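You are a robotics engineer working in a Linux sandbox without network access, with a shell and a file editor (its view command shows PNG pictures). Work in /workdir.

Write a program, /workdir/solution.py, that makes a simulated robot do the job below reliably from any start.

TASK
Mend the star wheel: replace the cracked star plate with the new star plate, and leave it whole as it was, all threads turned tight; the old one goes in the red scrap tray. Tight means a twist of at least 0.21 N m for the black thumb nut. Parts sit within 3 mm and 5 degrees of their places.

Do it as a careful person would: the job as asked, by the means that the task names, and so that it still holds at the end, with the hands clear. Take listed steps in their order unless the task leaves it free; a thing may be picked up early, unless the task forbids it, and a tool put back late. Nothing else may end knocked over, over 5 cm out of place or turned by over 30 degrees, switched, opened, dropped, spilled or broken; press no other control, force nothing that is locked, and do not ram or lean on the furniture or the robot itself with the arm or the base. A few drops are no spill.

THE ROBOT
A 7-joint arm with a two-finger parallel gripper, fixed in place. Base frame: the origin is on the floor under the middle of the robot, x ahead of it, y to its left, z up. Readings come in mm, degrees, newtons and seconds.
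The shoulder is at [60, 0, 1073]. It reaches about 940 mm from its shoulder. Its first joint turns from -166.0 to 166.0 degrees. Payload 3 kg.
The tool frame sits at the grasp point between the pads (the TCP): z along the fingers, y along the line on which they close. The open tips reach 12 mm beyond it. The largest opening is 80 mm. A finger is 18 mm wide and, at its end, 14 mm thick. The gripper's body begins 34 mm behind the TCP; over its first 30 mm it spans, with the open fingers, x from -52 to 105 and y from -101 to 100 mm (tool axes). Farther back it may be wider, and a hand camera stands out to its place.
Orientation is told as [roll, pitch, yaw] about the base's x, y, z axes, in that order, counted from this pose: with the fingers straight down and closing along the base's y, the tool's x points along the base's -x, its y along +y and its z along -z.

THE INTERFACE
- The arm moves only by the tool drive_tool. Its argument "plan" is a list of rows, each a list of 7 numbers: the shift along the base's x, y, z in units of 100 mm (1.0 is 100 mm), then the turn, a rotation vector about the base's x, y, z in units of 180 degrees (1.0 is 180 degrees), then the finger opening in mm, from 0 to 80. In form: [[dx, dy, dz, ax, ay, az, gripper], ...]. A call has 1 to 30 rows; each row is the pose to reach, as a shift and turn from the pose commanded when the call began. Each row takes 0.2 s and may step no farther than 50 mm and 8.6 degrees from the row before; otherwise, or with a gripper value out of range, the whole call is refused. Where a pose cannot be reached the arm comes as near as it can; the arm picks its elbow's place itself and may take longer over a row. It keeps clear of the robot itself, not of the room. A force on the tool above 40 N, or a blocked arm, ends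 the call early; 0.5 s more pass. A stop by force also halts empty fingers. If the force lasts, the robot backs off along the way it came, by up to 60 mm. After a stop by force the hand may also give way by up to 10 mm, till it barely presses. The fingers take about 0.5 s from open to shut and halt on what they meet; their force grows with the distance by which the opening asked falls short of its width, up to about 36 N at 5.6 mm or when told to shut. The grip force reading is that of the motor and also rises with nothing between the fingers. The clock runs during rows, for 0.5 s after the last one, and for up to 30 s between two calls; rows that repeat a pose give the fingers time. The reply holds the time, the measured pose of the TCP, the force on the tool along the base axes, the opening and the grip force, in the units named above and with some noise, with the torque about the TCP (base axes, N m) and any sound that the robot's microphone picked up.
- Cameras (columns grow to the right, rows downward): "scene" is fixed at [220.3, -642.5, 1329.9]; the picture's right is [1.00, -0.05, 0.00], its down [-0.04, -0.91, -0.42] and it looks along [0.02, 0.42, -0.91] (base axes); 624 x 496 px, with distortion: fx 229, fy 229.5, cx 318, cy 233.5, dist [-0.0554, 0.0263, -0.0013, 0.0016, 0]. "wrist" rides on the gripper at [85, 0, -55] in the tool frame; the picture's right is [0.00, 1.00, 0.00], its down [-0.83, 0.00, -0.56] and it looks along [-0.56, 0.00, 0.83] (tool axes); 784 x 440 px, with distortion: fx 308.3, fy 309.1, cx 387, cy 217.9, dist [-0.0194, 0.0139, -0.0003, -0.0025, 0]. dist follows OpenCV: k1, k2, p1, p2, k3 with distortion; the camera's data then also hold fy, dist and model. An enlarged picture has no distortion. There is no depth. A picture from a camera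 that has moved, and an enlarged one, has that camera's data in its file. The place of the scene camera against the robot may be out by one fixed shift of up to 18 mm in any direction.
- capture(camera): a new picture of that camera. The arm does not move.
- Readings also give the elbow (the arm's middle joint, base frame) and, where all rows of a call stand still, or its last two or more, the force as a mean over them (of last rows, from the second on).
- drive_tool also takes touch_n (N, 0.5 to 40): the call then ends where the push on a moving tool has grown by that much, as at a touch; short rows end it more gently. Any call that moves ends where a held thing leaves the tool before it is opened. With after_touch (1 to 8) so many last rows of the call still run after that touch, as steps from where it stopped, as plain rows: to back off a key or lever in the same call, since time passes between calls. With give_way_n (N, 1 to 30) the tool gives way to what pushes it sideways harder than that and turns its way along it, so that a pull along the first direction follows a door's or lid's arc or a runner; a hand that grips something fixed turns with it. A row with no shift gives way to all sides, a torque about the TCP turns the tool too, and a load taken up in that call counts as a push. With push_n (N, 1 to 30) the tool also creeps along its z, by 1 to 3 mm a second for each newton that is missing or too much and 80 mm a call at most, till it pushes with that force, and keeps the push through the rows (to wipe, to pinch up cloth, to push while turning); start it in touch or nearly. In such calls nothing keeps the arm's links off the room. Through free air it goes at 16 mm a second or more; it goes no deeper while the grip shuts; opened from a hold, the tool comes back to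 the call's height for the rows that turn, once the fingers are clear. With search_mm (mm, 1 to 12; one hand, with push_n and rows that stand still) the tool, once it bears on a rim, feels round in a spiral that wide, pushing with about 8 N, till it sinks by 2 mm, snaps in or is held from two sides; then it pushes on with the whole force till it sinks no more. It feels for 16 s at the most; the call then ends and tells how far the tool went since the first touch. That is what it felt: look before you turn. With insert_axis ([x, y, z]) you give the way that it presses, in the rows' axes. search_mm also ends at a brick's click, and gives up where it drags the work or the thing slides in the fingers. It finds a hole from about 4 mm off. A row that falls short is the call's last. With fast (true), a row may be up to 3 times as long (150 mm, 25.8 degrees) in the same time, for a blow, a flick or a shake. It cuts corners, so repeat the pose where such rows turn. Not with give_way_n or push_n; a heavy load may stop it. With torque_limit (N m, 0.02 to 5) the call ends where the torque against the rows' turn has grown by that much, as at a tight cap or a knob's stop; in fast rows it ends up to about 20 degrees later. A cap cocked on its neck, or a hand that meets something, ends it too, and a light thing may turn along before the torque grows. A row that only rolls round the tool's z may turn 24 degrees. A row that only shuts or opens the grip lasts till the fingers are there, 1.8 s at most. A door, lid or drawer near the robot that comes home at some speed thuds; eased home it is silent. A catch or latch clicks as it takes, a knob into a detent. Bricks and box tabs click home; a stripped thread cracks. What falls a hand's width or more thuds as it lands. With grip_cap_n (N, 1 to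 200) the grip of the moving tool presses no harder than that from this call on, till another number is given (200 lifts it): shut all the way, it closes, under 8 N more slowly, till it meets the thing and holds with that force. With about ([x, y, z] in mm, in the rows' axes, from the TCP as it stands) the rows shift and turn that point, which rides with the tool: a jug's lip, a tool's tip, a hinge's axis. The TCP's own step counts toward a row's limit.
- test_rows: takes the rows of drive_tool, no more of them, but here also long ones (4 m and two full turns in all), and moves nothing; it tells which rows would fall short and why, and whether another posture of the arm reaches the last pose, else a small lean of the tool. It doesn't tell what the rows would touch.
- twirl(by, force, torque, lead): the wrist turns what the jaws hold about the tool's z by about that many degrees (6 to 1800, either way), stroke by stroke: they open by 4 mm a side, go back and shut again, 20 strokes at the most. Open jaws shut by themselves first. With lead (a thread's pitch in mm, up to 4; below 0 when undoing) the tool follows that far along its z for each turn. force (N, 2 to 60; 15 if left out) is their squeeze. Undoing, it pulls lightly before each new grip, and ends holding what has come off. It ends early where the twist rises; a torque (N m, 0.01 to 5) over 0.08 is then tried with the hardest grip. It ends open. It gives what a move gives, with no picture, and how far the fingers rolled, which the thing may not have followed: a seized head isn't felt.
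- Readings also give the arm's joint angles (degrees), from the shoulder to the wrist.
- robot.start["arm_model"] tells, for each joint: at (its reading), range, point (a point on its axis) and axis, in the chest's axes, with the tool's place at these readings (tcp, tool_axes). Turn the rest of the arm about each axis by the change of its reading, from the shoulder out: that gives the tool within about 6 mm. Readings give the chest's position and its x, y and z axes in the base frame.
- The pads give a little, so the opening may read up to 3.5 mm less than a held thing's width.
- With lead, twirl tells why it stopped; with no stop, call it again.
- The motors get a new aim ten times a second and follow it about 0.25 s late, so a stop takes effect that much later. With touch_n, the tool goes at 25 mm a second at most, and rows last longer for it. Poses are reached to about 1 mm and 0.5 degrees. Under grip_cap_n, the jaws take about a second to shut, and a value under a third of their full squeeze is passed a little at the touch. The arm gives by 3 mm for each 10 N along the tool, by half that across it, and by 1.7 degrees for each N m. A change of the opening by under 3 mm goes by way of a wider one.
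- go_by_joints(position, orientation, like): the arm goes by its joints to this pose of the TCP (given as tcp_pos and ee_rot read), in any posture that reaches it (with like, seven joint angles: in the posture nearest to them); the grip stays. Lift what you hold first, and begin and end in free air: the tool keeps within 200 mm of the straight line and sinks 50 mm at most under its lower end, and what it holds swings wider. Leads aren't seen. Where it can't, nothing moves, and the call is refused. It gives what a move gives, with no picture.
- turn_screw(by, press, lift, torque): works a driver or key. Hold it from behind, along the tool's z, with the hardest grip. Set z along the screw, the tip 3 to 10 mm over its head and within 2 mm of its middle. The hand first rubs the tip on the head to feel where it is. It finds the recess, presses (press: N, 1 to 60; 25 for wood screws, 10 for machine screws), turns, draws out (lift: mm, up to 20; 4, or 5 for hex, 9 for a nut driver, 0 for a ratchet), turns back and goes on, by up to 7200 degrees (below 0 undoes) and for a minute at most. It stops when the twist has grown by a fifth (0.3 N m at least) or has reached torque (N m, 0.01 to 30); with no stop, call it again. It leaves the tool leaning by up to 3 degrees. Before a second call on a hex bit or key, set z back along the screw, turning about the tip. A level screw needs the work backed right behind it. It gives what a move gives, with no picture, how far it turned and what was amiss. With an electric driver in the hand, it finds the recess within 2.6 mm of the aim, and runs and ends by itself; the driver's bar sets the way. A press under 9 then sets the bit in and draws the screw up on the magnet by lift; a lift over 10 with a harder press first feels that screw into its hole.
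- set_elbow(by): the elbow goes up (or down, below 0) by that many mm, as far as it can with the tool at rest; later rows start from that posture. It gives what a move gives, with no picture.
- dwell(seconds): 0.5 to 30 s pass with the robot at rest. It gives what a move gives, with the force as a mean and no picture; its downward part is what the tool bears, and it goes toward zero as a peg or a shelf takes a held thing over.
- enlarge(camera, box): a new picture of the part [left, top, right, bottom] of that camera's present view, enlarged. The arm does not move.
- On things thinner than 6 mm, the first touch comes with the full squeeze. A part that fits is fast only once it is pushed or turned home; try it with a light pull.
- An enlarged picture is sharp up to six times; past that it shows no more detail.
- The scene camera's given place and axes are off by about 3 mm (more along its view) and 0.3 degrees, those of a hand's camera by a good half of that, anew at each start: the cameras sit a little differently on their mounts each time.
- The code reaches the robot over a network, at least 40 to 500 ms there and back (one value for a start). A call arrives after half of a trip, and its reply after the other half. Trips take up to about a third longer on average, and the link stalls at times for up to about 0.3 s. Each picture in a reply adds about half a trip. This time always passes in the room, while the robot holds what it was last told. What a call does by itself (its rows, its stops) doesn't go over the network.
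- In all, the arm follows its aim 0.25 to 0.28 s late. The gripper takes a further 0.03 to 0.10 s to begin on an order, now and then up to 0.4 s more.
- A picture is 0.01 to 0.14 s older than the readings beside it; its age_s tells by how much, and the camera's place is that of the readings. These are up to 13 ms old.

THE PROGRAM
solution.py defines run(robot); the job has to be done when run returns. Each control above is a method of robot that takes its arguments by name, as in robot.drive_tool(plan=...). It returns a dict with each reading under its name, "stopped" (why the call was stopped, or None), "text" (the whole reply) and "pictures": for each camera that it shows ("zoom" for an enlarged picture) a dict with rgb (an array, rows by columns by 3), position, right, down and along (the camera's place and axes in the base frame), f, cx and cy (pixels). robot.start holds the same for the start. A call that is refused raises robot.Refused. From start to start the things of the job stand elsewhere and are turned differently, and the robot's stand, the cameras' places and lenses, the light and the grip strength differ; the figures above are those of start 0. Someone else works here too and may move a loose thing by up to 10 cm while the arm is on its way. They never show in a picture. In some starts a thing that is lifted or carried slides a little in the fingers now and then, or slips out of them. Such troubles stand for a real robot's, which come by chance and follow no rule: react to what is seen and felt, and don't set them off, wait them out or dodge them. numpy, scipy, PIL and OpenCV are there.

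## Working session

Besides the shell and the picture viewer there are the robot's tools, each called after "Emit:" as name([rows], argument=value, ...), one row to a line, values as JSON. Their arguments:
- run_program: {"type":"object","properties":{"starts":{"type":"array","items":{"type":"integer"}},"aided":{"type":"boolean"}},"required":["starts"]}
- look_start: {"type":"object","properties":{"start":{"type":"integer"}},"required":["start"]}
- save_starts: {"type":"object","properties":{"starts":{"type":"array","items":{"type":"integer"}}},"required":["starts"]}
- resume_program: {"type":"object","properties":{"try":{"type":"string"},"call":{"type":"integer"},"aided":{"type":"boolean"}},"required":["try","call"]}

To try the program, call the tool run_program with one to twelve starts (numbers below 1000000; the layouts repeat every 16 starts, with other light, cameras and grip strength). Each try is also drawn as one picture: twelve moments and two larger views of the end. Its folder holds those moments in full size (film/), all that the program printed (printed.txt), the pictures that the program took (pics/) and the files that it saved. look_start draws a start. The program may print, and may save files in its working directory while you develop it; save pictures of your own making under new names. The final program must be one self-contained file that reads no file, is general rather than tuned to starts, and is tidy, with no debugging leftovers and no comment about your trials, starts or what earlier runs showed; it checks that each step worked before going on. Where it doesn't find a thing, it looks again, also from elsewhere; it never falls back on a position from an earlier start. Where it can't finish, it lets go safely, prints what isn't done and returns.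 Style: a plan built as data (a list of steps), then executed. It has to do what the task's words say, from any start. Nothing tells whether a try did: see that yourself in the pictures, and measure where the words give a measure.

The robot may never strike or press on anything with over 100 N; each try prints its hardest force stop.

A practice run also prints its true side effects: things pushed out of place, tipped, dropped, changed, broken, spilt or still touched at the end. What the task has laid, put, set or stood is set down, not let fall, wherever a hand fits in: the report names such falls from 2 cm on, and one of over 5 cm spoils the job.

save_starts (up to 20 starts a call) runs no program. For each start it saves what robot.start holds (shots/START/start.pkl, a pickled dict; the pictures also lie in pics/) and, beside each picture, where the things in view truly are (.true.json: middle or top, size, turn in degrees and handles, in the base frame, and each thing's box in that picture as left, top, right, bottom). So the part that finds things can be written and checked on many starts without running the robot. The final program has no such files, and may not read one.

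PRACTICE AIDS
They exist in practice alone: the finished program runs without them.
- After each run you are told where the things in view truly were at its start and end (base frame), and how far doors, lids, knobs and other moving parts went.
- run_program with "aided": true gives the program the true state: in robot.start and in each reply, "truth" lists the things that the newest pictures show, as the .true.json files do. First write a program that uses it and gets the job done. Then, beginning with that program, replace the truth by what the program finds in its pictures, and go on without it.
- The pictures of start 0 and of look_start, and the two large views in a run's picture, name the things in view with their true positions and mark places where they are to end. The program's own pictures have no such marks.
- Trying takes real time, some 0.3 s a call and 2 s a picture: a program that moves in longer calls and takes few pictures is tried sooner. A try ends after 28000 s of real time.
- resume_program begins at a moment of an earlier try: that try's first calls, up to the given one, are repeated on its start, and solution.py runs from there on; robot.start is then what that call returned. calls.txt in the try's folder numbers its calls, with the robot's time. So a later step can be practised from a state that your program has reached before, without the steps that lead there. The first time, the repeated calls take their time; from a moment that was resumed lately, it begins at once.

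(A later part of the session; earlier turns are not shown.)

```bash
cd /workdir; grep -v -e 'twirl' -e 'TOUCH' runs/024_start0/log.txt | cut -c1-230 | head -230
```

```text
== survey
  [25 30s] wheel [ 491.4 -562.2  835.7] r[  0.    0.  -45.1] mount [-87.9   1.1  57.3] r[107.9 107.6  33.4] share 0.86
  [25 30s] done; cpu 2.5 new[15, 270, -68] spacer[37, 1, -10] white[0, 0, 0] nut[37, 1, 16] nut[-19, 32, 16] nut[-18, -32, 16] cracked[0, 0, -50] tray[-4, -270, -68] leaflet[303, 99, 170]
== locate_tray
  [28 33s] tray [  -3.8 -271.5  -68. ] r[ 0.   0.  89.1] in view 0.98 | true tray[-4, -270, -68]
  [31 38s] tray [  -3.8 -271.5  -68. ] r[ 0.   0.  89.1] in view 1.00 | true tray[-4, -270, -68]
  [31 38s] done; cpu 1.9 new[15, 270, -68] white[0, 0, 0] nut[37, 1, 16] nut[-19, 32, 16] nut[-18, -32, 16] cracked[0, 0, -50] tray[-4, -270, -68]
== locate new plate
  [34 44s] candidates new plate ['[ 16.2 271.3 -67.9] r[  0.   -0.3 132. ]']
  [37 48s] confirm new plate OK 0.97 [ 14.9 270.  -68.4] r[  0.1  -0.2 132. ] off [-1.8 -0.1 -0.5] | true new[15, 270, -68]
  [37 48s] done; cpu 0.6 new[15, 270, -68] spacer[37, 1, -10] white[0, 0, 0] nut[37, 1, 16] nut[-19, 32, 16] nut[-18, -32, 16] cracked[0, 0, -50] leaflet[303, 99, 170]
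== fall nut 1
  [40 51s] confirm nut 1 OK 0.71 [36.8 -0.  16. ] r[0. 0. 0.] off [-0.2  0.1  0. ] | true nut[37, 1, 16] nut[-19, 32, 16] nut[-18, -32, 16]
  [44 54s] confirm nut 1 OK 0.75 [36.7 -0.3 16. ] r[0. 0. 0.] off [-0.4 -0.   0. ] | true nut[37, 1, 16] nut[-19, 32, 16] nut[-18, -32, 16]
  [50 215s] hold nut 1 w 27.4 [-0.  -0.   1.5] r[0. 0. 0.]
  [53 217s] regard [-1.7  0.   0.9] r[0. 0. 0.] share 0.61/0.61 was [-0.  -0.   1.5] r[0. 0. 0.] w 26.9
  [60 231s] done; cpu 0.5 new[15, 270, -68] white[0, 0, 0] nut[38, 0, 71]tilt1 nut[-19, 32, 16] nut[-18, -32, 16] cracked[0, 0, -50] leaflet[303, 99, 170] tray[-4, -270, -68]
== lay_aside nut 1
  [71 244s] examine nut 1 close [-157.  -24.  -30.] top share 0.88 [([-159.5, 10.8, -87.0], 180, 45)] | true [([-160.3, 10.9, -87.7], 180), ([-18.9, 32.3, 8.3], 0), ([-18.1, -32.1, 8.3], 0)]
  [77 255s] spot [-163.  484.  -96.]
  [77 255s] seize [-159.5   10.8  -79.5] r[  0.    0.  -14.9] tilt 0 span 27 clear 16.8
  [82 267s] hold nut 1 w 26.4 [ -0.1   0.4 -15.3] r[  89.8 -155.8    0.1]
  [89 286s] down: dz 1.1 part at [-164.2  483.5  -94.9] r[-179.6   -9.6   -0. ]
  [101 302s] examine nut 1 close [-164.  483.  -87.] top share 0.86 [([-163.8, 483.8, -87.2], 180, 45)] | true []
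  [101 302s] seize [-163.8  483.8  -78.5] r[ 32.8 -16.7 122.6] tilt 30 span 27 clear 2.2
PRINT lay aside nut 1: the fingers shut to 0.1 mm
  [121 337s] examine nut 1 close [-164.  484.  -87.] top share 0.30 [] | true [([-214.1, 506.5, -87.7], 180), ([-18.9, 32.3, 8.3], 0), ([-18.1, -32.1, 8.3], 0)]
  [130 350s] examine nut 1 far [-164.  484.  -96.] top share 0.89 [([-213.4, 506.5, -86.3], 180, 45), ([-17.9, 343.2, -55.8], 47, -32)] | true [([-214.1, 506.5, -87.7], 180), ([-18.9, 32.3, 8.3], 0), ([-18.1, -32.1, 8.3], 0)]
  [139 387s] examine nut 1 close [-213.  507.  -86.] top share 0.86 [([-213.3, 506.5, -87.3], 180, 45)] | true [([-214.1, 506.5, -87.7], 180), ([-18.9, 32.3, 8.3], 0), ([-18.1, -32.1, 8.3], 0)]
  [146 405s] spot [-183.  407.  -96.]
  [146 405s] seize [-213.3  506.5  -79.8] r[  0.    0.  -14.9] tilt 0 span 27 clear 50.2
  [153 418s] hold nut 1 w 26.3 [  0.2  -0.2 -15.2] r[  90.1 -155.7    0.3]
  [160 438s] down: dz 0.8 part at [-183.7  408.8  -95.2] r[-179.8   -2.5   -0.2]
  [172 453s] examine nut 1 close [-184.  409.  -87.] top share 0.86 [([-183.8, 408.6, -86.8], 180, 45)] | true []
  [172 453s] seize [-183.8  408.6  -78.5] r[ 31.6 -17.8 118. ] tilt 30 span 27 clear 2.2
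  [180 472s] hold nut 1 w 26.2 [ -8.2  -0.1 -15.4] r[   0.1 -149.8    0.1]
  [184 483s] down: dz 0.9 part at [-174.3  393.4  -81.6] r[ 99.  -55.2  86.5]
  [199 503s] examine nut 1 close [-178.  400.  -81.] top share 0.80 [([-175.6, 403.8, -81.7], 90, 122)] | true [([-175.7, 403.3, -81.7], 90), ([-18.9, 32.3, 8.3], 0), ([-18.1, -32.1, 8.3], 0)]
  [199 503s] seize [-172.2  398.2  -78.5] r[ 31.7 -17.7 118.4] tilt 30 span 27 clear 2.2
  [208 523s] hold nut 1 w 27.0 [-2.5  0.2 -2.7] r[  0.2 -60.1   0.1]
  [212 535s] down: dz -0.3 part at [-182.3  403.5  -79.4] r[  9.   -4.7 121.4]
  [227 556s] examine nut 1 close [-183.  404.  -87.] top share 0.89 [([-183.6, 405.8, -87.6], 0, 45)] | true [([-183.5, 405.4, -87.7], 0), ([-18.9, 32.3, 8.3], 0), ([-18.1, -32.1, 8.3], 0)]
  [231 562s] confirm nut 1 OK 0.87 [-184.   405.7  -79.6] r[0. 0. 0.] off [-0.3  0.2  0. ] | true nut[-183, 405, -80] nut[-19, 32, 16] nut[-18, -32, 16]
  [234 567s] hold nut 1 w 27.1 [0.3 0.  1.5] r[0. 0. 0.]
  [237 571s] regard [ 0.1 -0.2  1.6] r[0. 0. 0.] share 0.68/0.69 was [0.3 0.  1.5] r[0. 0. 0.] w 27.1
  [240 575s] berth white plate [-150.  144.  -96.]
  [240 575s] berth nut 1 [-133.  -71.  -96.]
  [242 577s] regard [ 0.1 -0.2  1.6] r[0. 0. 0.] share 0.72/0.72 was [ 0.1 -0.2  1.6] r[0. 0. 0.] w 27.1
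  [245 580s] regard [-0.1 -0.2  1.7] r[0. 0. 0.] share 0.75/0.75 was [ 0.1 -0.2  1.6] r[0. 0. 0.] w 27.1
  [249 586s] down: dz 0.4 part at [-133.3  -71.5  -79.6] r[-0.1 -0.1  0.2]
  [255 593s] confirm nut 1 OK 0.95 [-132.6  -71.5  -80. ] r[0.  0.  0.2] off [ 0.5 -0.4  0. ] | true nut[-133, -71, -80] nut[-19, 32, 16] nut[-18, -32, 16]
  [255 593s] done; cpu 55.6 new[15, 270, -68] spacer[-18, -32, -10] white[0, 0, 0] nut[-133, -71, -80] nut[-19, 32, 16] nut[-18, -32, 16] cracked[0, 0, -50] tray[-4, -270, -68]
== fall nut 2
  [258 596s] confirm nut 2 OK 0.72 [-18.4  31.6  16. ] r[0. 0. 0.] off [-0.3 -0.4  0. ] | true nut[-133, -71, -80] nut[-19, 32, 16] nut[-18, -32, 16]
  [262 599s] confirm nut 2 OK 0.76 [-18.4  31.8  16. ] r[0. 0. 0.] off [-0.1 -0.2  0. ] | true nut[-133, -71, -80] nut[-19, 32, 16] nut[-18, -32, 16]
  [270 758s] hold nut 2 w 27.3 [-0.  -0.   1.5] r[0. 0. 0.]
  [273 761s] regard [-0.  -0.1  2.6] r[0. 0. 0.] share 0.57/0.58 was [-0.  -0.   1.5] r[0. 0. 0.] w 27.2
  [281 778s] done; cpu 0.4 new[15, 270, -68] spacer[-18, -32, -10] white[0, 0, 0] nut[-133, -71, -80] nut[-20, 32, 73]tilt1 nut[-18, -32, 16] cracked[0, 0, -50] leaflet[303, 99, 170] tray[-4, -270, -68]
== lay_aside nut 2
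  [292 792s] examine nut 2 close [-200. -134.  -34.] top share 0.19 [] | true [([-133.3, -71.1, -87.7], 0), ([-201.6, -219.0, -87.7], 180), ([-18.1, -32.1, 8.3], 0)]
  [301 802s] examine nut 2 far [-200. -128.  -96.] top share 0.96 [([-201.7, -219.0, -87.0], 180, 45), ([-108.5, -243.8, -91.1], 47, -177), ([-117.0, -238.2, -79.0], 47, -179)] | true [([-133.3, -71.1, -87.7], 0), ([-201.6, -219.0
  [310 834s] examine nut 2 close [-202. -219.  -87.] top share 0.89 [([-201.4, -218.9, -87.4], 180, 45)] | true [([-133.3, -71.1, -87.7], 0), ([-201.6, -219.0, -87.7], 180), ([-18.1, -32.1, 8.3], 0)]
  [316 845s] spot [-163.  484.  -96.]
  [316 845s] seize [-201.4 -218.9  -79.9] r[  0.    0.  -14.9] tilt 0 span 27 clear 31.1
  [321 858s] hold nut 2 w 26.5 [ -0.4  -0.6 -15.5] r[  90.1 -155.7   -0.4]
  [329 878s] down: dz 0.5 part at [-163.4  483.6  -95.4] r[179.5   9.2  -0.3]
  [341 892s] examine nut 2 close [-163.  484.  -87.] top share 0.84 [([-163.5, 482.9, -87.4], 180, 45)] | true []
  [341 892s] seize [-163.5  482.9  -78.5] r[ 32.8 -16.7 122.6] tilt 30 span 27 clear 2.2
  [350 912s] hold nut 2 w 26.3 [ -8.9   0.1 -14.9] r[   0.2 -150.     0.2]
  [354 924s] down: dz 0.4 part at [-153.9  469.3  -82.2] r[102.5 -52.3  88.8]
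  [369 944s] examine nut 2 close [-159.  476.  -81.] top share 0.76 [([-159.0, 477.7, -82.2], 90, 126)] | true [([-133.3, -71.1, -87.7], 0), ([-159.6, 477.6, -81.7], 90), ([-18.1, -32.1, 8.3], 0)]
  [369 944s] seize [-155.2  472.4  -78.5] r[ 32.7 -16.8 122.2] tilt 30 span 27 clear 2.2
  [375 964s] hold nut 2 w 26.6 [-3.5  0.2 -2.3] r[ -0.1 -60.2  -0.2]
  [379 976s] down: dz -0.0 part at [-161.5  481.2  -79.1] r[  9.3  -5.1 125. ]
  [394 996s] examine nut 2 close [-162.  482.  -87.] top share 0.94 [([-163.1, 483.8, -87.6], 0, 45)] | true [([-133.3, -71.1, -87.7], 0), ([-163.1, 483.9, -87.7], 0), ([-18.1, -32.1, 8.3], 0)]
  [398 1004s] confirm nut 2 OK 0.78 [-163.4  483.5  -79.6] r[0. 0. 0.] off [-0.4  0.   0. ] | true nut[-133, -71, -80] nut[-163, 484, -80] nut[-18, -32, 16]
  [401 1009s] hold nut 2 w 26.9 [ 0.4 -0.   1.5] r[0. 0. 0.]
  [404 1012s] regard [ 0.3 -0.2  1.3] r[0. 0. 0.] share 0.68/0.70 was [ 0.4 -0.   1.5] r[0. 0. 0.] w 26.9
  [407 1017s] berth nut 2 [-153.   -0.  -96.]
  [409 1019s] regard [ 0.4 -0.2  1.3] r[0. 0. 0.] share 0.68/0.68 was [ 0.3 -0.2  1.3] r[0. 0. 0.] w 26.9
  [412 1022s] regard [ 0.2 -0.2  1.5] r[0. 0. 0.] share 0.71/0.71 was [ 0.4 -0.2  1.3] r[0. 0. 0.] w 26.9
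  [415 1027s] down: dz 0.3 part at [-152.9   -0.   -79.7] r[ 0.2  0.1 -0.1]
  [421 1034s] confirm nut 2 OK 0.99 [-152.4   -0.1  -80. ] r[ 0.   0.  -0.1] off [ 0.3 -0.4  0. ] | true nut[-133, -71, -80] nut[-152, 0, -80] nut[-18, -32, 16]
  [421 1034s] done; cpu 39.8 new[15, 270, -68] spacer[37, 1, -10] spacer[-19, 32, -10] spacer[-18, -32, -10] white[0, 0, 0] nut[-133, -71, -80] nut[-152, 0, -80] nut[-18, -32, 16] cracked[0, 0, -50] tray[-4, -270, -68]
== fall nut 3
  [424 1037s] confirm nut 3 OK 0.65 [-18.7 -32.3  16. ] r[0. 0. 0.] off [-0.3 -0.1  0. ] | true nut[-133, -71, -80] nut[-152, 0, -80] nut[-18, -32, 16]
  [428 1039s] confirm nut 3 OK 0.79 [-18.8 -32.4  16. ] r[0. 0. 0.] off [-0.5 -0.   0. ] | true nut[-133, -71, -80] nut[-152, 0, -80] nut[-18, -32, 16]
  [433 1198s] hold nut 3 w 27.4 [-0.   0.   1.5] r[0. 0. 0.]
  [436 1200s] regard [-0.4 -0.1  3.4] r[0. 0. 0.] share 0.57/0.58 was [-0.   0.   1.5] r[0. 0. 0.] w 27.5
  [442 1212s] done; cpu 0.4 new[15, 270, -68] white[0, 0, 0] nut[-133, -71, -80] nut[-152, 0, -80] nut[-18, -32, 72]tilt1 cracked[0, 0, -50] tray[-4, -270, -68] leaflet[303, 99, 170]
== lay_aside nut 3
  [451 1219s] examine nut 3 close [-46.  13.  55.] top share 0.77 [([-44.8, 12.4, 8.0], 0, 45)] | true [([-133.3, -71.1, -87.7], 0), ([-152.5, 0.3, -87.7], 0), ([-44.3, 12.5, 8.3], 0)]
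  [455 1230s] confirm nut 3 OK 0.75 [-45.1  12.5  16. ] r[0. 0. 0.] off [-0.1  0.3  0. ] | true nut[-133, -71, -80] nut[-152, 0, -80] nut[-44, 12, 16]
  [461 1237s] hold nut 3 w 27.3 [ 0.5 -0.   1.6] r[0. 0. 0.]
  [464 1240s] regard [ 0.7 -0.2  2. ] r[0. 0. 0.] share 0.65/0.65 was [ 0.5 -0.   1.6] r[0. 0. 0.] w 27.3
  [467 1243s] berth nut 3 [-155. -139.  -96.]
  [469 1245s] regard [ 0.6 -0.2  2. ] r[0. 0. 0.] share 0.70/0.70 was [ 0.7 -0.2  2. ] r[0. 0. 0.] w 27.3
  [471 1248s] drive_tool at [-157.5 -138.5  -43.3] r[0.1 0.2 0.1] F [-0.2, 0.3, 0.1] T [-0.05, -0.03, 0.0] w 0.0  stopped in row 6: the held thing left the tool ['heard: thud']
PRINT lay aside nut 3: it slipped out of the fingers
  [483 1259s] examine nut 3 close [-157. -139.  -49.] top share 0.94 [([-155.2, -139.0, -87.2], 0, 45)] | true [([-133.3, -71.1, -87.7], 0), ([-152.5, 0.3, -87.7], 0), ([-155.1, -139.7, -87.7], 0)]
  [487 1266s] confirm nut 3 OK 0.83 [-155.9 -139.2  -79.2] r[0. 0. 0.] off [-0.6  0.4  0. ] | true nut[-133, -71, -80] nut[-152, 0, -80] nut[-155, -140, -80]
  [493 1273s] hold nut 3 w 27.2 [-0.5 -0.   1.4] r[0. 0. 0.]
  [496 1276s] regard [-0.5 -0.2  1.1] r[0. 0. 0.] share 0.76/0.76 was [-0.5 -0.   1.4] r[0. 0. 0.] w 27.2
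  [498 1277s] regard [-0.6 -0.2  1.1] r[0. 0. 0.] share 0.73/0.73 was [-0.5 -0.2  1.1] r[0. 0. 0.] w 27.2
  [501 1280s] regard [-0.5 -0.2  1.1] r[0. 0. 0.] share 0.73/0.73 was [-0.6 -0.2  1.1] r[0. 0. 0.] w 27.2
  [505 1285s] down: dz 0.2 part at [-155.4 -138.7  -79.8] r[ 0.   0.1 -0.3]
  [511 1292s] confirm nut 3 OK 0.98 [-154.8 -138.6  -80. ] r[ 0.   0.  -0.3] off [ 0.6 -0.3  0. ] | true nut[-133, -71, -80] nut[-152, 0, -80] nut[-155, -138, -80]
  [511 1292s] done; cpu 11.1 new[15, 270, -68] spacer[-18, -32, -10] white[0, 0, 0] nut[-133, -71, -80] nut[-152, 0, -80] nut[-155, -138, -80] cracked[0, 0, -50] tray[-4, -270, -68]
== lay_aside white plate
  [514 1295s] berth white plate [-150.  144.  -96.]
  [517 1298s] confirm white plate OK 0.87 [ 0.2  0.  -0.1] r[ 0.2 -0.  -0. ] off [ 0.2 -0.1 -0.1] | true white[0, 0, 0]
  [521 1302s] confirm white plate OK 0.92 [-0.  -0.   0.4] r[ 0.2  0.  -0. ] off [-0.2  0.1  0.5] | true white[0, 0, 0]
  [526 1308s] hold white plate w 43.9 [67.7  0.4 -2. ] r[-0.1 -0.3  0. ]
  [529 1312s] regard [68.7 -0.2 -1.4] r[-0.3 -0.2 -0.4] share 0.93/0.93 was [67.7  0.4 -2. ] r[-0.1 -0.3  0. ] w 44.0
  [531 1314s] regard [ 68.7  -0.3 -10.1] r[ 0.1  2.  -0.3] share 0.26/0.96 was [68.7 -0.2 -1.4] r[-0.3 -0.2 -0.4] w 43.6
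  [534 1319s] regard [ 68.7  -0.3 -10.1] r[ 0.1  2.  -0.3] share 0.95/0.95 was [ 68.7  -0.3 -10.1] r[ 0.1  2.  -0.3] w 43.6
  [538 1325s] down: dz 0.6 part at [-150.6  144.   -85.4] r[ 0.1  0.  -0.4]
  [544 1332s] confirm white plate OK 0.96 [-150.7  144.3  -86.1] r[ 0.1 -0.1 -0.1] off [ 0.1  0.2 -0.1] | true white[-151, 145, -86]
  [544 1332s] done; cpu 3.3 new[15, 270, -68] spacer[-18, -32, -10] white[-151, 145, -86] nut[-133, -71, -80] nut[-152, 0, -80] nut[-155, -138, -80] cracked[0, 0, -50]
== fall spacer 1
  [547 1336s] confirm spacer 1 OK 0.85 [ 37.7  -0.  -10. ] r[0. 0. 0.] off [ 0.5 -0.5  0. ] | true spacer[38, 0, -10] spacer[-19, 32, -10] spacer[-18, -32, -10]
  [551 1339s] confirm spacer 1 OK 0.84 [ 37.5  -0.1 -10. ] r[0. 0. 0.] off [ 0.3 -0.5  0. ] | true spacer[38, 0, -10] spacer[-19, 32, -10] spacer[-18, -32, -10]
  [554 1344s] hold spacer 1 w 17.5 [-0.3 -0.   7.2] r[0. 0. 0.]
  [557 1349s] regard [ 1.  -0.2  7.2] r[0. 0. 0.] share 0.88/0.88 was [-0.3 -0.   7.2] r[0. 0. 0.] w 17.5
  [564 1361s] done; cpu 0.2 new[15, 270, -68] spacer[38, 1, 77] spacer[-19, 32, -10] spacer[-18, -32, -10] white[-151, 145, -86] nut[-133, -71, -80] nut[-152, 0, -80] nut[-155, -138, -80] cracked[0, 0, -50] leaflet[303, 99, 170] t
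== lay_aside spacer 1
  [575 1372s] examine spacer 1 close [-214.   15.   -6.] top share 0.67 [] | true [([-213.9, -38.7, -86.7], 90), ([-18.9, 32.3, -29.7], 0)]
  [584 1381s] examine spacer 1 far [-214.   22.  -96.] top share 0.90 [([-213.3, -38.1, -86.3], 90, 90), ([-6.9, 31.6, -39.1], 0, 45), ([-131.9, -170.6, -56.3], 90, 88)] | true [([-213.9, -38.7, -86.7], 90), ([-18.9, 32.3, -29.7],
  [593 1402s] examine spacer 1 close [-213.  -38.  -86.] top share 0.80 [([-213.1, -38.3, -86.9], 90, 91)] | true [([-213.9, -38.7, -86.7], 90), ([-18.9, 32.3, -29.7], 0), ([-18.1, -32.1, -29.7], 0)]
  [599 1414s] spot [-163.  484.  -96.]
  [599 1414s] seize [-213.1  -38.3  -80.4] r[0.  0.  0.7] tilt 0 span 40 clear 33.6
  [604 1425s] hold spacer 1 w 39.8 [  0.9 -20.2  -6.1] r[ 69.3 -69.1  69.7]
  [611 1444s] down: dz -0.3 part at [-152.2  468.8  -87. ] r[ 94.6 -48.1  95.1]
  [623 1456s] examine spacer 1 close [-164.  485.  -87.] top share 0.78 [([-162.6, 486.4, -85.9], 90, 126)] | true [([-162.4, 486.0, -86.7], 90)]
  [623 1456s] seize [-155.   475.9  -78.5] r[ 32.8 -16.8 122.4] tilt 30 span 18 clear 2.2
  [632 1476s] hold spacer 1 w 16.8 [-9.9 -0.2 -2.8] r[ -0.1 -59.9   0.1]
  [636 1487s] down: dz 0.7 part at [-158.4  477.5  -54.7] r[  8.5  -4.9 125.8]
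  [651 1507s] examine spacer 1 close [-160.  480.  -75.] top share 0.85 [([-161.1, 481.1, -74.9], 0, 45)] | true [([-160.3, 481.1, -75.7], 0)]
  [655 1513s] confirm spacer 1 OK 0.82 [-162.2  480.8  -54.9] r[0. 0. 0.] off [-1.   0.6  0. ] | true spacer[-160, 481, -56]
  [659 1518s] hold spacer 1 w 17.3 [-0.2 -0.   7.5] r[0. 0. 0.]
  [662 1522s] regard [ 1.  -0.1  6.3] r[0. 0. 0.] share 0.81/0.81 was [-0.2 -0.   7.5] r[0. 0. 0.] w 17.3
  [665 1527s] berth spacer 1 [-201.  -65.  -96.]
  [667 1528s] regard [ 0.9 -0.1  6.3] r[0. 0. 0.] share 0.84/0.84 was [ 1.  -0.1  6.3] r[0. 0. 0.] w 17.3
  [670 1531s] regard [ 0.6 -0.1  6.7] r[0. 0. 0.] share 0.85/0.85 was [ 0.9 -0.1  6.3] r[0. 0. 0.] w 17.3
  [676 1538s] down: dz 0.5 part at [-200.7  -65.3  -55.5] r[ 0.   0.1 -0. ]
  [682 1545s] confirm spacer 1 OK 0.89 [-201.   -65.3  -56. ] r[ 0.  0. -0.] off [-0.2  0.3  0. ] | true spacer[-201, -66, -56] spacer[-18, -32, -10]
  [682 1545s] done; cpu 21.4 new[15, 270, -68] spacer[-201, -66, -56] spacer[-18, -32, -10] white[-151, 145, -86] nut[-133, -71, -80] nut[-152, 0, -80] nut[-155, -138, -80] cracked[0, 0, -50] tray[-4, -270, -68]
== fall spacer 2
  [685 1548s] confirm spacer 2 OK 0.81 [-18.3  32.  -10. ] r[0. 0. 0.] off [ 0.1 -0.2  0. ] | true spacer[-19, 32, -10] spacer[-18, -32, -10]
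  [689 1551s] confirm spacer 2 OK 0.87 [-18.8  32.1 -10. ] r[0. 0. 0.] off [-0.2  0.3  0. ] | true spacer[-19, 32, -10] spacer[-18, -32, -10]
  [695 1559s] hold spacer 2 w 17.3 [-0.1 -0.   7.7] r[0. 0. 0.]
  [698 1564s] regard [ 0.5 -0.1  7.9] r[0. 0. 0.] share 0.75/0.75 was [-0.1 -0.   7.7] r[0. 0. 0.] w 17.3
  [705 1576s] done; cpu 0.2 new[15, 270, -68] spacer[-19, 32, 76] spacer[-18, -32, -10] white[-151, 145, -86] nut[-133, -71, -80] nut[-152, 0, -80] nut[-155, -138, -80] cracked[0, 0, -50] leaflet[303, 99, 170] tray[-4, -270, -68]
== lay_aside spacer 2
  [716 1587s] examine spacer 2 close [-112.  -44.   -5.] top share 0.80 [([-112.4, -26.1, -87.0], 90, 90)] | true [([-201.1, -65.6, -75.7], 0), ([-112.8, -26.5, -86.7], 90), ([-18.1, -32.1, -29.7], 0)]
  [722 1600s] spot [-163.  484.  -96.]
  [722 1600s] seize [-108.4  -26.1  -80.5] r[0. 0. 0.] tilt 0 span 40 clear 1.9
  [729 1614s] hold spacer 2 w 39.8 [ -3.7 -20.5  -6.7] r[ 69.3 -69.3  69.3]
  [736 1634s] down: dz -0.1 part at [-152.4  468.4  -87.1] r[ 95.  -47.9  94.8]
  [748 1646s] examine spacer 2 close [-164.  485.  -87.] top share 0.77 [([-163.1, 486.2, -86.0], 90, 126)] | true [([-162.4, 486.0, -86.7], 90)]
  [748 1646s] seize [-155.4  475.7  -78.5] r[ 32.9 -16.6 122.9] tilt 30 span 18 clear 2.2
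  [754 1662s] hold spacer 2 w 16.7 [-10.3   0.4  -2.7] r[ -0.1 -60.1  -0.1]
  [758 1672s] down: dz 0.5 part at [-158.6  477.4  -54.9] r[  8.9  -4.8 126.3]
  [773 1692s] examine spacer 2 close [-160.  480.  -75.] top share 0.84 [([-161.4, 481.4, -76.2], 0, 45)] | true [([-161.7, 481.1, -75.7], 180)]
  [777 1698s] confirm spacer 2 OK 0.84 [-161.3  481.3  -56.2] r[0. 0. 0.] off [ 0.  -0.2  0. ] | true spacer[-162, 481, -56]tilt180
  [783 1705s] hold spacer 2 w 17.2 [0.  0.  7.1] r[0. 0. 0.]
  [786 1708s] regard [ 0.8 -0.2  7.5] r[0. 0. 0.] share 0.76/0.76 was [0.  0.  7.1] r[0. 0. 0.] w 17.2
  [789 1713s] berth spacer 2 [-218.   19.  -96.]
  [791 1715s] regard [ 0.4 -0.2  8. ] r[0. 0. 0.] share 0.84/0.84 was [ 0.8 -0.2  7.5] r[0. 0. 0.] w 17.2
  [794 1718s] regard [ 0.5 -0.2  7.9] r[0. 0. 0.] share 0.89/0.89 was [ 0.4 -0.2  8. ] r[0. 0. 0.] w 17.2
  [799 1724s] down: dz 0.3 part at [-217.8   19.   -55.7] r[ 0.3  0.1 -0. ]
  [805 1731s] confirm spacer 2 OK 0.89 [-218.3   19.7  -56. ] r[ 0.  0. -0.] off [0.1 0.8 0. ] | true 
  [805 1731s] done; cpu 7.2 
== fall spacer 3
  [808 1734s] confirm spacer 3 OK 0.81 [-18.1 -32.3 -10. ] r[0. 0. 0.] off [ 0.1 -0.5  0. ] | true spacer[-18, -32, -10]
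  [812 1737s] confirm spacer 3 OK 0.84 [-17.4 -32.4 -10. ] r[0. 0. 0.] off [ 0.6 -1.   0. ] | true spacer[-18, -32, -10]
  [816 1743s] hold spacer 3 w 17.7 [-0.3 -0.   6.6] r[0. 0. 0.]
  [819 1748s] regard [ 0.8 -0.1  6.9] r[0. 0. 0.] share 0.79/0.79 was [-0.3 -0.   6.6] r[0. 0. 0.] w 17.7
  [825 1757s] done; cpu 0.2 new[15, 270, -68] spacer[-18, -32, 77] white[-151, 145, -86] nut[-133, -71, -80] nut[-152, 0, -80] nut[-155, -138, -80] cracked[0, 0, -50] tray[-4, -270, -68] leaflet[303, 99, 170]
== lay_aside spacer 3
  [835 1766s] examine spacer 3 close [ 8. -3. 61.] top share 0.80 [([20.5, -44.7, -39.9], 90, 105)] | true [([20.9, -45.4, -40.7], 90)]
  [841 1780s] spot [-163.  484.  -96.]
  [841 1780s] seize [ 20.5 -44.7 -32.4] r[  9.8  12.8 -74.7] tilt 15 span 18 clear 7.4
  [849 1794s] hold spacer 3 w 16.9 [21.1 -0.2 -2.2] r[109.8   0.2 142.6]
  [856 1813s] down: dz 1.2 part at [-152.5  468.1  -86. ] r[ 95.2 -48.1  94.7]
  [870 1828s] examine spacer 3 close [-164.  484.  -86.] top share 0.75 [([-166.2, 482.8, -85.7], 90, 126)] | true [([-165.9, 482.5, -86.7], 90)]
  [870 1828s] seize [-158.6  472.3  -78.5] r[ 32.8 -16.8 122.3] tilt 30 span 18 clear 2.2
  [879 1847s] hold spacer 3 w 16.6 [-9.6 -0.  -2.2] r[ -0.3 -60.1  -0.1]
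  [883 1858s] down: dz -0.0 part at [-159.8  477.3  -55.4] r[  8.5  -5.3 125.5]
  [898 1879s] examine spacer 3 close [-161.  480.  -75.] top share 0.86 [([-162.5, 481.2, -76.0], 0, 45)] | true [([-162.4, 481.8, -75.7], 0)]
  [902 1885s] confirm spacer 3 OK 0.84 [-162.2  481.1  -56. ] r[0. 0. 0.] off [ 0.1 -0.3  0. ] | true spacer[-162, 482, -56]
  [905 1890s] hold spacer 3 w 17.4 [ 0.  -0.   6.9] r[0. 0. 0.]
  [908 1893s] regard [ 0.7 -0.2  7. ] r[0. 0. 0.] share 0.72/0.72 was [ 0.  -0.   6.9] r[0. 0. 0.] w 17.4
  [911 1898s] berth spacer 3 [-223. -139.  -96.]
  [913 1900s] regard [ 0.5 -0.2  7.1] r[0. 0. 0.] share 0.73/0.73 was [ 0.7 -0.2  7. ] r[0. 0. 0.] w 17.4
  [916 1903s] regard [ 0.6 -0.1  7.1] r[0. 0. 0.] share 0.76/0.76 was [ 0.5 -0.2  7.1] r[0. 0. 0.] w 17.4
  [921 1909s] down: dz -0.1 part at [-222.9 -138.6  -56.1] r[-0.1 -0.4 -0.1]
  [927 1916s] confirm spacer 3 OK 0.85 [-223.8 -138.4  -56. ] r[ 0.   0.  -0.1] off [-0.4  0.8  0. ] | true 
  [927 1916s] done; cpu 6.9 
PRINT The wheel is mended.
```

```bash
cd /workdir && grep -v -e 'twirl' -e 'regard' -e 'confirm' runs/024_start13/log.txt | cut -c1-250 | sed -n '5,400p' | grep -v TOUCH; tail -32 runs/024_start13/log.txt | cut -c1-260
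```

```text
  [28 36s] tray [  -3.7 -271.5  -68. ] r[0.  0.  1.1] in view 0.98 | true tray[-5, -270, -67]
  [31 41s] tray [  -3.7 -271.5  -68. ] r[ 0.   0.  -0.9] in view 1.00 | true tray[-5, -270, -67]
  [31 41s] done; cpu 1.7 new[14, 270, -67] white[1, 0, 1] nut[37, 0, 17] nut[-19, 32, 17] nut[-18, -32, 17] cracked[1, 0, -49] tray[-5, -270, -67]
== locate new plate
  [34 46s] candidates new plate ['[ 15.3 270.8 -67.9] r[ 0. -0. 12.]']
  [37 50s] done; cpu 0.5 new[14, 270, -67] white[1, 0, 1] nut[37, 0, 17] nut[-19, 32, 17] nut[-18, -32, 17] cracked[1, 0, -49] leaflet[341, 158, 170]
== fall nut 1
  [49 222s] hold nut 1 w 27.0 [-0.   0.   1.5] r[0. 0. 0.]
  [60 243s] done; cpu 0.5 new[14, 270, -67] spacer[-18, -32, -9] white[1, 0, 1] nut[37, -2, 69]tilt1 nut[-19, 32, 17] nut[-18, -32, 17] cracked[1, 0, -49] tray[-5, -270, -67] leaflet[341, 158, 170]
== lay_aside nut 1
  [71 258s] examine nut 1 close [-160.  -27.  -15.] top share 0.52 [] | true [([-158.3, -145.3, -87.4], 180), ([-18.6, 31.7, 8.6], 0), ([-18.5, -31.9, 8.6], 0)]
  [80 270s] examine nut 1 far [-160.  -21.  -96.] top share 0.97 [([-158.8, -144.9, -86.4], 180, -45), ([-129.6, -228.0, -57.4], 47, 175), ([-90.4, -164.0, -84.9], 47, 92)] | true [([-158.3, -145.3, -87.4], 180), ([-18.6, 31.7, 8.6], 0), ([-18.5, -31
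  [89 305s] examine nut 1 close [-159. -145.  -86.] top share 0.92 [([-158.6, -144.9, -86.2], 180, -45)] | true [([-158.3, -145.3, -87.4], 180), ([-18.6, 31.7, 8.6], 0), ([-18.5, -31.9, 8.6], 0)]
  [95 321s] spot [-160. -583.  -96.]
  [95 321s] seize [-158.6 -144.9  -78.7] r[ -0.   -0.  -14.9] tilt 0 span 27 clear 27.9
  [103 338s] hold nut 1 w 26.1 [  0.3  -0.9 -15.4] r[ -46.4 -173.8   -0.1]
  [110 357s] down: dz 1.5 part at [-159.5 -584.6  -94.4] r[  10.  -179.5    0.4]
  [122 371s] examine nut 1 close [-159. -585.  -86.] top share 0.97 [([-160.3, -583.5, -86.9], 180, -45)] | true [([-160.3, -583.7, -87.4], 180), ([-18.6, 31.7, 8.6], 0), ([-18.5, -31.9, 8.6], 0)]
  [122 371s] seize [-160.3 -583.5  -78.5] r[  9.4 -29.   35.2] tilt 30 span 27 clear 2.2
  [131 391s] hold nut 1 w 26.4 [ -7.8  -0.3 -14.3] r[  -0.4 -150.1   -0.1]
  [135 404s] down: dz 0.5 part at [-172.3 -592.1  -82.1] r[ 30.3 -94.5  26.8]
  [149 425s] examine nut 1 close [-166. -587.  -81.] top share 0.89 [([-166.1, -585.1, -80.8], 90, 36)] | true [([-165.9, -585.1, -81.4], 90), ([-18.6, 31.7, 8.6], 0), ([-18.5, -31.9, 8.6], 0)]
  [149 425s] seize [-171.3 -589.   -78.5] r[  9.5 -29.   35.6] tilt 30 span 27 clear 2.2
  [155 442s] hold nut 1 w 26.4 [-2.4  0.  -1.4] r[ -0.1 -59.9   0.2]
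  [159 454s] down: dz 0.8 part at [-161.4 -585.1  -78.3] r[ 2.6 -7.6 36.5]
  [173 475s] examine nut 1 close [-160. -584.  -86.] top share 0.96 [([-160.8, -584.0, -87.5], 0, -45)] | true [([-160.3, -583.7, -87.4], 0), ([-18.6, 31.7, 8.6], 0), ([-18.5, -31.9, 8.6], 0)]
  [180 490s] hold nut 1 w 27.1 [-0.1 -0.   2.2] r[0. 0. 0.]
  [187 501s] berth white plate [-153.  147.  -96.]
  [187 501s] berth nut 1 [-150.   -9.  -96.]
  [199 516s] down: dz 0.8 part at [-150.6   -8.8  -79.2] r[ 0.1 -0.3 -0.1]
  [205 523s] done; cpu 43.2 new[14, 270, -67] spacer[37, 0, -9] spacer[-19, 32, -9] spacer[-18, -32, -9] white[1, 0, 1] nut[-149, -9, -79] nut[-19, 32, 17] nut[-18, -32, 17] cracked[1, 0, -49] tray[-5, -270, -67]
== fall nut 2
  [217 689s] hold nut 2 w 27.4 [0.  0.  1.5] r[0. 0. 0.]
  [228 709s] done; cpu 0.4 new[14, 270, -67] spacer[-18, -32, -9] white[1, 0, 1] nut[-149, -9, -79] nut[-18, 32, 72]tilt1 nut[-18, -32, 17] cracked[1, 0, -49] tray[-5, -270, -67] leaflet[341, 158, 170]
== lay_aside nut 2
  [239 723s] examine nut 2 close [-200. -134.  -43.] top share 0.97 [([-198.6, -139.1, -87.4], 0, -45)] | true [([-149.3, -8.8, -87.4], 0), ([-198.6, -139.0, -87.4], 0), ([-18.5, -31.9, 8.6], 0)]
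  [246 736s] hold nut 2 w 27.0 [0.1 0.  1.4] r[0. 0. 0.]
  [252 743s] berth nut 2 [-124.  -85.  -96.]
  [261 755s] down: dz 0.8 part at [-124.3  -84.7  -79.2] r[-0.5 -0.2 30.1]
  [267 763s] done; cpu 2.7 new[14, 270, -67] spacer[-18, -32, -9] white[1, 0, 1] nut[-149, -9, -79] nut[-123, -84, -79] nut[-18, -32, 17] cracked[1, 0, -49] tray[-5, -270, -67]
== fall nut 3
  [279 929s] hold nut 3 w 27.5 [0.  0.  1.5] r[0. 0. 0.]
  [286 941s] drive_tool at [-57.9 -30.2  59.9] r[ 0.1 -0.1 -0.3] F [0.1, 0.7, 0.1] T [0.0, -0.01, 0.01] w 50.2   ['heard: thud']
  [288 944s] done; cpu 0.4 new[14, 270, -67] spacer[-19, 32, -9] white[1, 0, 1] nut[-149, -9, -79] nut[-123, -84, -79] nut[-19, -30, 71]tilt1 cracked[1, 0, -49] tray[-5, -270, -67] leaflet[341, 158, 170]
== lay_aside nut 3
  [297 952s] examine nut 3 close [-59. -30.  53.] top share 0.40 [] | true [([-149.3, -8.8, -87.4], 0), ([-123.0, -84.4, -87.4], 0), ([-122.6, 59.1, -87.4], 180)]
  [307 965s] examine nut 3 far [-59. -30. -96.] top share 0.97 [([-122.0, 59.3, -86.9], 180, -45), ([74.3, -179.0, -49.4], 47, -180), ([-80.5, -160.6, -85.8], 90, -101)] | true [([-149.3, -8.8, -87.4], 0), ([-123.0, -84.4, -87.4], 0), ([-122.6, 59.1,
  [316 1004s] examine nut 3 close [-122.   59.  -87.] top share 0.90 [([-122.3, 59.4, -86.6], 180, -45)] | true [([-149.3, -8.8, -87.4], 0), ([-123.0, -84.4, -87.4], 0), ([-122.6, 59.1, -87.4], 180)]
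  [322 1018s] spot [-157. -580.  -96.]
  [322 1018s] seize [-122.3   59.4  -78.1] r[ -1.9 -14.9 -14.8] tilt 15 span 27 clear 12.1
  [330 1034s] hold nut 3 w 26.4 [ -5.3   0.5 -16.4] r[ -43.3 -159.5    5.2]
  [338 1056s] down: dz 1.0 part at [-159.8 -578.9  -94.9] r[   9.6 -179.3   -0.5]
  [352 1073s] examine nut 3 close [-160. -579.  -87.] top share 0.95 [([-159.5, -578.7, -86.9], 180, -45)] | true []
  [352 1073s] seize [-159.5 -578.7  -78.5] r[  9.5 -29.   35.6] tilt 30 span 27 clear 2.2
  [361 1092s] hold nut 3 w 26.4 [ -8.   -0.4 -14.1] r[   0.  -149.9    0.4]
  [365 1104s] down: dz 0.9 part at [-169.1 -589.9  -81.6] r[ 31.2 -94.3  27.2]
  [379 1124s] examine nut 3 close [-163. -585.  -81.] top share 0.88 [([-162.6, -583.3, -80.8], 90, 36)] | true [([-149.3, -8.8, -87.4], 0), ([-123.0, -84.4, -87.4], 0), ([-162.4, -583.0, -81.4], 90)]
  [379 1124s] seize [-167.9 -587.1  -78.5] r[  9.4 -29.   35.2] tilt 30 span 27 clear 2.2
  [388 1146s] hold nut 3 w 26.7 [-2.  -0.6 -1. ] r[  0.1 -59.7  -0.2]
  [392 1159s] down: dz -0.1 part at [-159.3 -582.   -79.2] r[ 2.1 -7.3 35.9]
  [406 1179s] examine nut 3 close [-158. -581.  -87.] top share 0.97 [([-158.1, -580.4, -87.6], 0, -45)] | true [([-149.3, -8.8, -87.4], 0), ([-123.0, -84.4, -87.4], 0), ([-158.2, -580.2, -87.4], 0)]
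  [416 1194s] hold nut 3 w 27.2 [ 0.8 -0.   1.9] r[0. 0. 0.]
  [423 1206s] berth nut 3 [-192.  -97.  -96.]
  [434 1219s] down: dz 0.8 part at [-191.8  -96.6  -79.2] r[-0.2  0.1  0. ]
  [440 1227s] done; cpu 53.6 new[14, 270, -67] spacer[37, 0, -9] spacer[-18, -32, -9] white[1, 0, 1] nut[-149, -9, -79] nut[-123, -84, -79] nut[-191, -97, -79] cracked[1, 0, -49] tray[-5, -270, -67]
== lay_aside white plate
  [443 1230s] berth white plate [-153.  147.  -96.]
  [455 1245s] hold white plate w 43.8 [67.8  0.2 -1.9] r[-0.1 -0.   0.1]
  [469 1263s] down: dz 1.3 part at [-153.2  146.9  -84.4] r[-0.1 -0.2  0. ]
  [475 1271s] done; cpu 0.6 new[14, 270, -67] spacer[-18, -32, -9] white[-155, 147, -85] nut[-149, -9, -79] nut[-123, -84, -79] nut[-191, -97, -79] cracked[1, 0, -49]
== fall spacer 1
  [488 1288s] hold spacer 1 w 17.2 [ 0.3 -0.   6.3] r[0. 0. 0.]
  [498 1306s] done; cpu 0.2 new[14, 270, -67] spacer[38, -1, 77] spacer[-19, 32, -9] spacer[-18, -32, -9] white[-155, 147, -85] nut[-149, -9, -79] nut[-123, -84, -79] nut[-191, -97, -79] cracked[1, 0, -49] tray[-5, -270, -67] leaflet[341, 158, 170]
== lay_aside spacer 1
  [509 1319s] examine spacer 1 close [-217.   17.  -25.] top share 0.76 [([-215.9, -14.2, -86.5], 90, 91)] | true [([-216.5, -13.9, -86.4], 90), ([-18.6, 31.7, -29.4], 0)]
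  [515 1334s] spot [-157. -580.  -96.]
  [515 1334s] seize [-215.9  -14.2  -80. ] r[0.  0.  1.1] tilt 0 span 40 clear 28.5
  [523 1349s] hold spacer 1 w 39.7 [ -0.3 -20.   -6.8] r[ 69.2 -69.4  69.1]
  [531 1370s] down: dz 0.7 part at [-171.1 -587.7  -86.3] r[ 28.3 -86.7  28.3]
  [543 1385s] examine spacer 1 close [-155. -576.  -86.] top share 0.81 [([-156.4, -574.2, -86.7], 90, 37)] | true [([-156.1, -573.8, -86.4], 90)]
  [543 1385s] seize [-166.8 -582.   -78.5] r[  9.6 -29.   35.9] tilt 30 span 18 clear 2.2
  [549 1401s] hold spacer 1 w 16.5 [-10.2  -0.1  -3.6] r[ -0. -60.  -0.]
  [553 1411s] down: dz 1.1 part at [-163.  -585.4  -54.4] r[ 2.4 -7.9 36.7]
  [567 1431s] examine spacer 1 close [-161. -584.  -74.] top share 0.86 [([-158.3, -582.0, -75.7], 0, -45)] | true [([-158.2, -581.6, -75.4], 0)]
  [577 1446s] hold spacer 1 w 17.5 [0.5 0.  7. ] r[0. 0. 0.]
  [584 1458s] berth spacer 1 [-164. -159.  -96.]
  [594 1471s] down: dz -0.0 part at [-164.  -158.6  -56. ] r[-0.3  0.1 -0.1]
  [600 1478s] done; cpu 8.3 new[14, 270, -67] spacer[-165, -159, -55] spacer[-19, 32, -9] spacer[-18, -32, -9] white[-155, 147, -85] nut[-149, -9, -79] nut[-123, -84, -79] nut[-191, -97, -79] cracked[1, 0, -49] tray[-5, -270, -67]
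== fall spacer 2
  [610 1492s] hold spacer 2 w 17.3 [-0.1 -0.   7.4] r[0. 0. 0.]
  [620 1510s] done; cpu 0.2 new[14, 270, -67] spacer[-19, 32, 78] spacer[-18, -32, -9] white[-155, 147, -85] nut[-149, -9, -79] nut[-123, -84, -79] nut[-191, -97, -79] cracked[1, 0, -49] tray[-5, -270, -67] leaflet[341, 158, 170]
== lay_aside spacer 2
  [631 1524s] examine spacer 2 close [-109.  -44.  -21.] top share 0.82 [([-87.3, -67.7, -86.2], 90, 104)] | true [([-164.6, -158.8, -75.4], 0), ([-87.0, -68.1, -86.4], 90), ([-18.5, -31.9, -29.4], 0)]
  [637 1537s] spot [-157. -580.  -96.]
  [637 1537s] seize [-91.2 -68.6 -78.7] r[  1.8 -14.9  13.9] tilt 15 span 40 clear 9.5
  [642 1550s] hold spacer 2 w 39.6 [  1.9 -20.   -8.6] r[ 75.5 -58.3  57.8]
  [649 1571s] down: dz 0.7 part at [-172.8 -593.4  -86.4] r[ 27.9 -86.9  28. ]
  [663 1588s] examine spacer 2 close [-157. -582.  -86.] top share 0.86 [([-157.7, -580.5, -86.4], 90, 36)] | true [([-157.5, -580.9, -86.4], 90)]
  [663 1588s] seize [-168.3 -588.1  -78.5] r[  9.4 -29.   35.1] tilt 30 span 18 clear 2.2
  [672 1607s] hold spacer 2 w 16.6 [-10.3  -0.5  -3.9] r[  0.2 -60.4   0.2]
  [676 1618s] down: dz 1.1 part at [-163.8 -586.4  -54.3] r[ 2.9 -8.1 36.3]
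  [690 1638s] examine spacer 2 close [-161. -585.  -74.] top share 0.88 [([-159.0, -582.8, -76.2], 0, -45)] | true [([-158.9, -582.3, -75.4], 0)]
  [697 1650s] hold spacer 2 w 17.3 [0.3 0.  6.6] r[0. 0. 0.]
PRINT lay aside spacer 2: the hand did not get to its place
PRINT lay aside spacer 2: the hand did not get to its place
PRINT lay aside spacer 2: the hand did not get to its place
  [709 1666s] done; cpu 6.1 new[14, 270, -67] spacer[-160, -584, 78] white[-155, 147, -85] nut[-149, -9, -79] nut[-127, -88, -79] nut[-191, -97, -79] cracked[1, 0, -49] tray[-5, -270, -67]
== put_down
  [717 1691s] done; cpu 0.0 new[14, 270, -67] spacer[-160, -584, 78] white[-155, 147, -85] nut[-149, -9, -79] nut[-127, -88, -79] nut[-191, -97, -79] cracked[1, 0, -49] tray[-5, -270, -67]
PRINT Not done: lay aside spacer 2; fall spacer 3; lay aside spacer 3
  [600 1478s] confirm spacer 1 OK 0.87 [-164.5 -159.   -56. ] r[ 0.   0.  -0.1] off [-0.  -0.7  0. ] | true spacer[-165, -159, -55] spacer[-19, 32, -9] spacer[-18, -32, -9]
  [600 1478s] done; cpu 8.3 new[14, 270, -67] spacer[-165, -159, -55] spacer[-19, 32, -9] spacer[-18, -32, -9] white[-155, 147, -85] nut[-149, -9, -79] nut[-123, -84, -79] nut[-191, -97, -79] cracked[1, 0, -49] tray[-5, -270, -67]
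== fall spacer 2
  [603 1482s] confirm spacer 2 OK 0.88 [-18.5  31.8 -10. ] r[0. 0. 0.] off [ 0.1 -0.2  0. ] | true spacer[-19, 32, -9] spacer[-18, -32, -9]
  [607 1486s] confirm spacer 2 OK 0.78 [-18.8  32.  -10. ] r[0. 0. 0.] off [-0.1 -0.2  0. ] | true spacer[-19, 32, -9] spacer[-18, -32, -9]
  [610 1492s] hold spacer 2 w 17.3 [-0.1 -0.   7.4] r[0. 0. 0.]
  [613 1497s] regard [0.7 0.  7.4] r[0. 0. 0.] share 0.73/0.73 was [-0.1 -0.   7.4] r[0. 0. 0.] w 17.3
  [620 1510s] done; cpu 0.2 new[14, 270, -67] spacer[-19, 32, 78] spacer[-18, -32, -9] white[-155, 147, -85] nut[-149, -9, -79] nut[-123, -84, -79] nut[-191, -97, -79] cracked[1, 0, -49] tray[-5, -270, -67] leaflet[341, 158, 170]
== lay_aside spacer 2
  [631 1524s] examine spacer 2 close [-109.  -44.  -21.] top share 0.82 [([-87.3, -67.7, -86.2], 90, 104)] | true [([-164.6, -158.8, -75.4], 0), ([-87.0, -68.1, -86.4], 90), ([-18.5, -31.9, -29.4], 0)]
  [637 1537s] spot [-157. -580.  -96.]
  [637 1537s] seize [-91.2 -68.6 -78.7] r[  1.8 -14.9  13.9] tilt 15 span 40 clear 9.5
  [642 1550s] hold spacer 2 w 39.6 [  1.9 -20.   -8.6] r[ 75.5 -58.3  57.8]
  [649 1571s] drive_tool at [-159.  -578.3  -78.5] r[ -7.1 -14.  -53.7] F [0.4, -0.1, 1.2] T [0.01, -0.02, -0.02] w 39.6  stopped in row 9: TOUCH 
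  [649 1571s] down: dz 0.7 part at [-172.8 -593.4  -86.4] r[ 27.9 -86.9  28. ]
  [663 1588s] examine spacer 2 close [-157. -582.  -86.] top share 0.86 [([-157.7, -580.5, -86.4], 90, 36)] | true [([-157.5, -580.9, -86.4], 90)]
  [663 1588s] seize [-168.3 -588.1  -78.5] r[  9.4 -29.   35.1] tilt 30 span 18 clear 2.2
  [672 1607s] hold spacer 2 w 16.6 [-10.3  -0.5  -3.9] r[  0.2 -60.4   0.2]
  [676 1618s] drive_tool at [-156.5 -580.4  -60. ] r[-16.4  50.1  33.8] F [0.0, -1.0, 0.2] T [-0.05, -0.01, -0.01] w 16.6  stopped in row 7: TOUCH 
  [676 1618s] down: dz 1.1 part at [-163.8 -586.4  -54.3] r[ 2.9 -8.1 36.3]
  [690 1638s] examine spacer 2 close [-161. -585.  -74.] top share 0.88 [([-159.0, -582.8, -76.2], 0, -45)] | true [([-158.9, -582.3, -75.4], 0)]
  [694 1644s] confirm spacer 2 OK 0.93 [-159.1 -582.7  -56.2] r[0. 0. 0.] off [-0.1  0.   0. ] | true spacer[-159, -582, -55]
  [697 1650s] hold spacer 2 w 17.3 [0.3 0.  6.6] r[0. 0. 0.]
  [700 1653s] regard [ 0.9 -0.1  7. ] r[0. 0. 0.] share 0.79/0.79 was [0.3 0.  6.6] r[0. 0. 0.] w 17.3
PRINT lay aside spacer 2: the hand did not get to its place
PRINT lay aside spacer 2: the hand did not get to its place
PRINT lay aside spacer 2: the hand did not get to its place
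  [709 1666s] done; cpu 6.1 new[14, 270, -67] spacer[-160, -584, 78] white[-155, 147, -85] nut[-149, -9, -79] nut[-127, -88, -79] nut[-191, -97, -79] cracked[1, 0, -49] tray[-5, -270, -67]
== put_down
  [714 1686s] drive_tool at [-162.   -28.7  -62.8] r[ 0.1 -0.  -0.2] F [0.5, 1.0, -0.2] T [-0.02, 0.02, -0.02] w 17.3  stopped in row 4: TOUCH 
  [717 1691s] done; cpu 0.0 new[14, 270, -67] spacer[-160, -584, 78] white[-155, 147, -85] nut[-149, -9, -79] nut[-127, -88, -79] nut[-191, -97, -79] cracked[1, 0, -49] tray[-5, -270, -67]
PRINT Not done: lay aside spacer 2; fall spacer 3; lay aside spacer 3
```

```bash
cd /workdir && ls runs/024_start13; sed -n '668,720p' runs/024_start13/calls.txt | cut -c1-330
```

```text
calls.txt
film
film.png
log.txt
pics
printed.txt
solution.py
668 1601.7 s drive_tool
669 1602.6 s drive_tool
670 1603.5 s drive_tool
671 1605.8 s drive_tool
672 1607.4 s drive_tool
673 1610.5 s drive_tool
674 1614.0 s drive_tool
675 1615.9 s drive_tool
676 1617.9 s drive_tool
677 1619.4 s drive_tool
678 1621.3 s drive_tool
679 1623.2 s drive_tool
680 1625.5 s drive_tool
681 1628.6 s drive_tool
682 1630.7 s drive_tool
683 1631.9 s dwell
684 1632.1 s capture
685 1633.6 s drive_tool
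686 1634.8 s dwell
687 1635.0 s capture
688 1636.6 s drive_tool
689 1637.8 s dwell
690 1638.0 s capture
691 1640.8 s drive_tool
692 1642.5 s drive_tool
693 1643.7 s dwell
694 1643.9 s capture
695 1645.7 s drive_tool
696 1648.0 s drive_tool
697 1649.5 s drive_tool
698 1651.0 s drive_tool
699 1653.1 s drive_tool
700 1653.3 s capture
701 1658.1 s drive_tool
702 1659.3 s drive_tool
703 1660.2 s drive_tool
704 1661.1 s drive_tool
705 1662.0 s drive_tool
706 1662.9 s drive_tool
707 1663.8 s drive_tool
708 1664.7 s drive_tool
709 1665.6 s drive_tool
710 1670.3 s drive_tool
711 1675.0 s drive_tool
712 1679.7 s drive_tool
713 1684.5 s drive_tool
714 1685.8 s drive_tool
715 1687.3 s drive_tool
716 1689.2 s drive_tool
717 1691.2 s drive_tool
```

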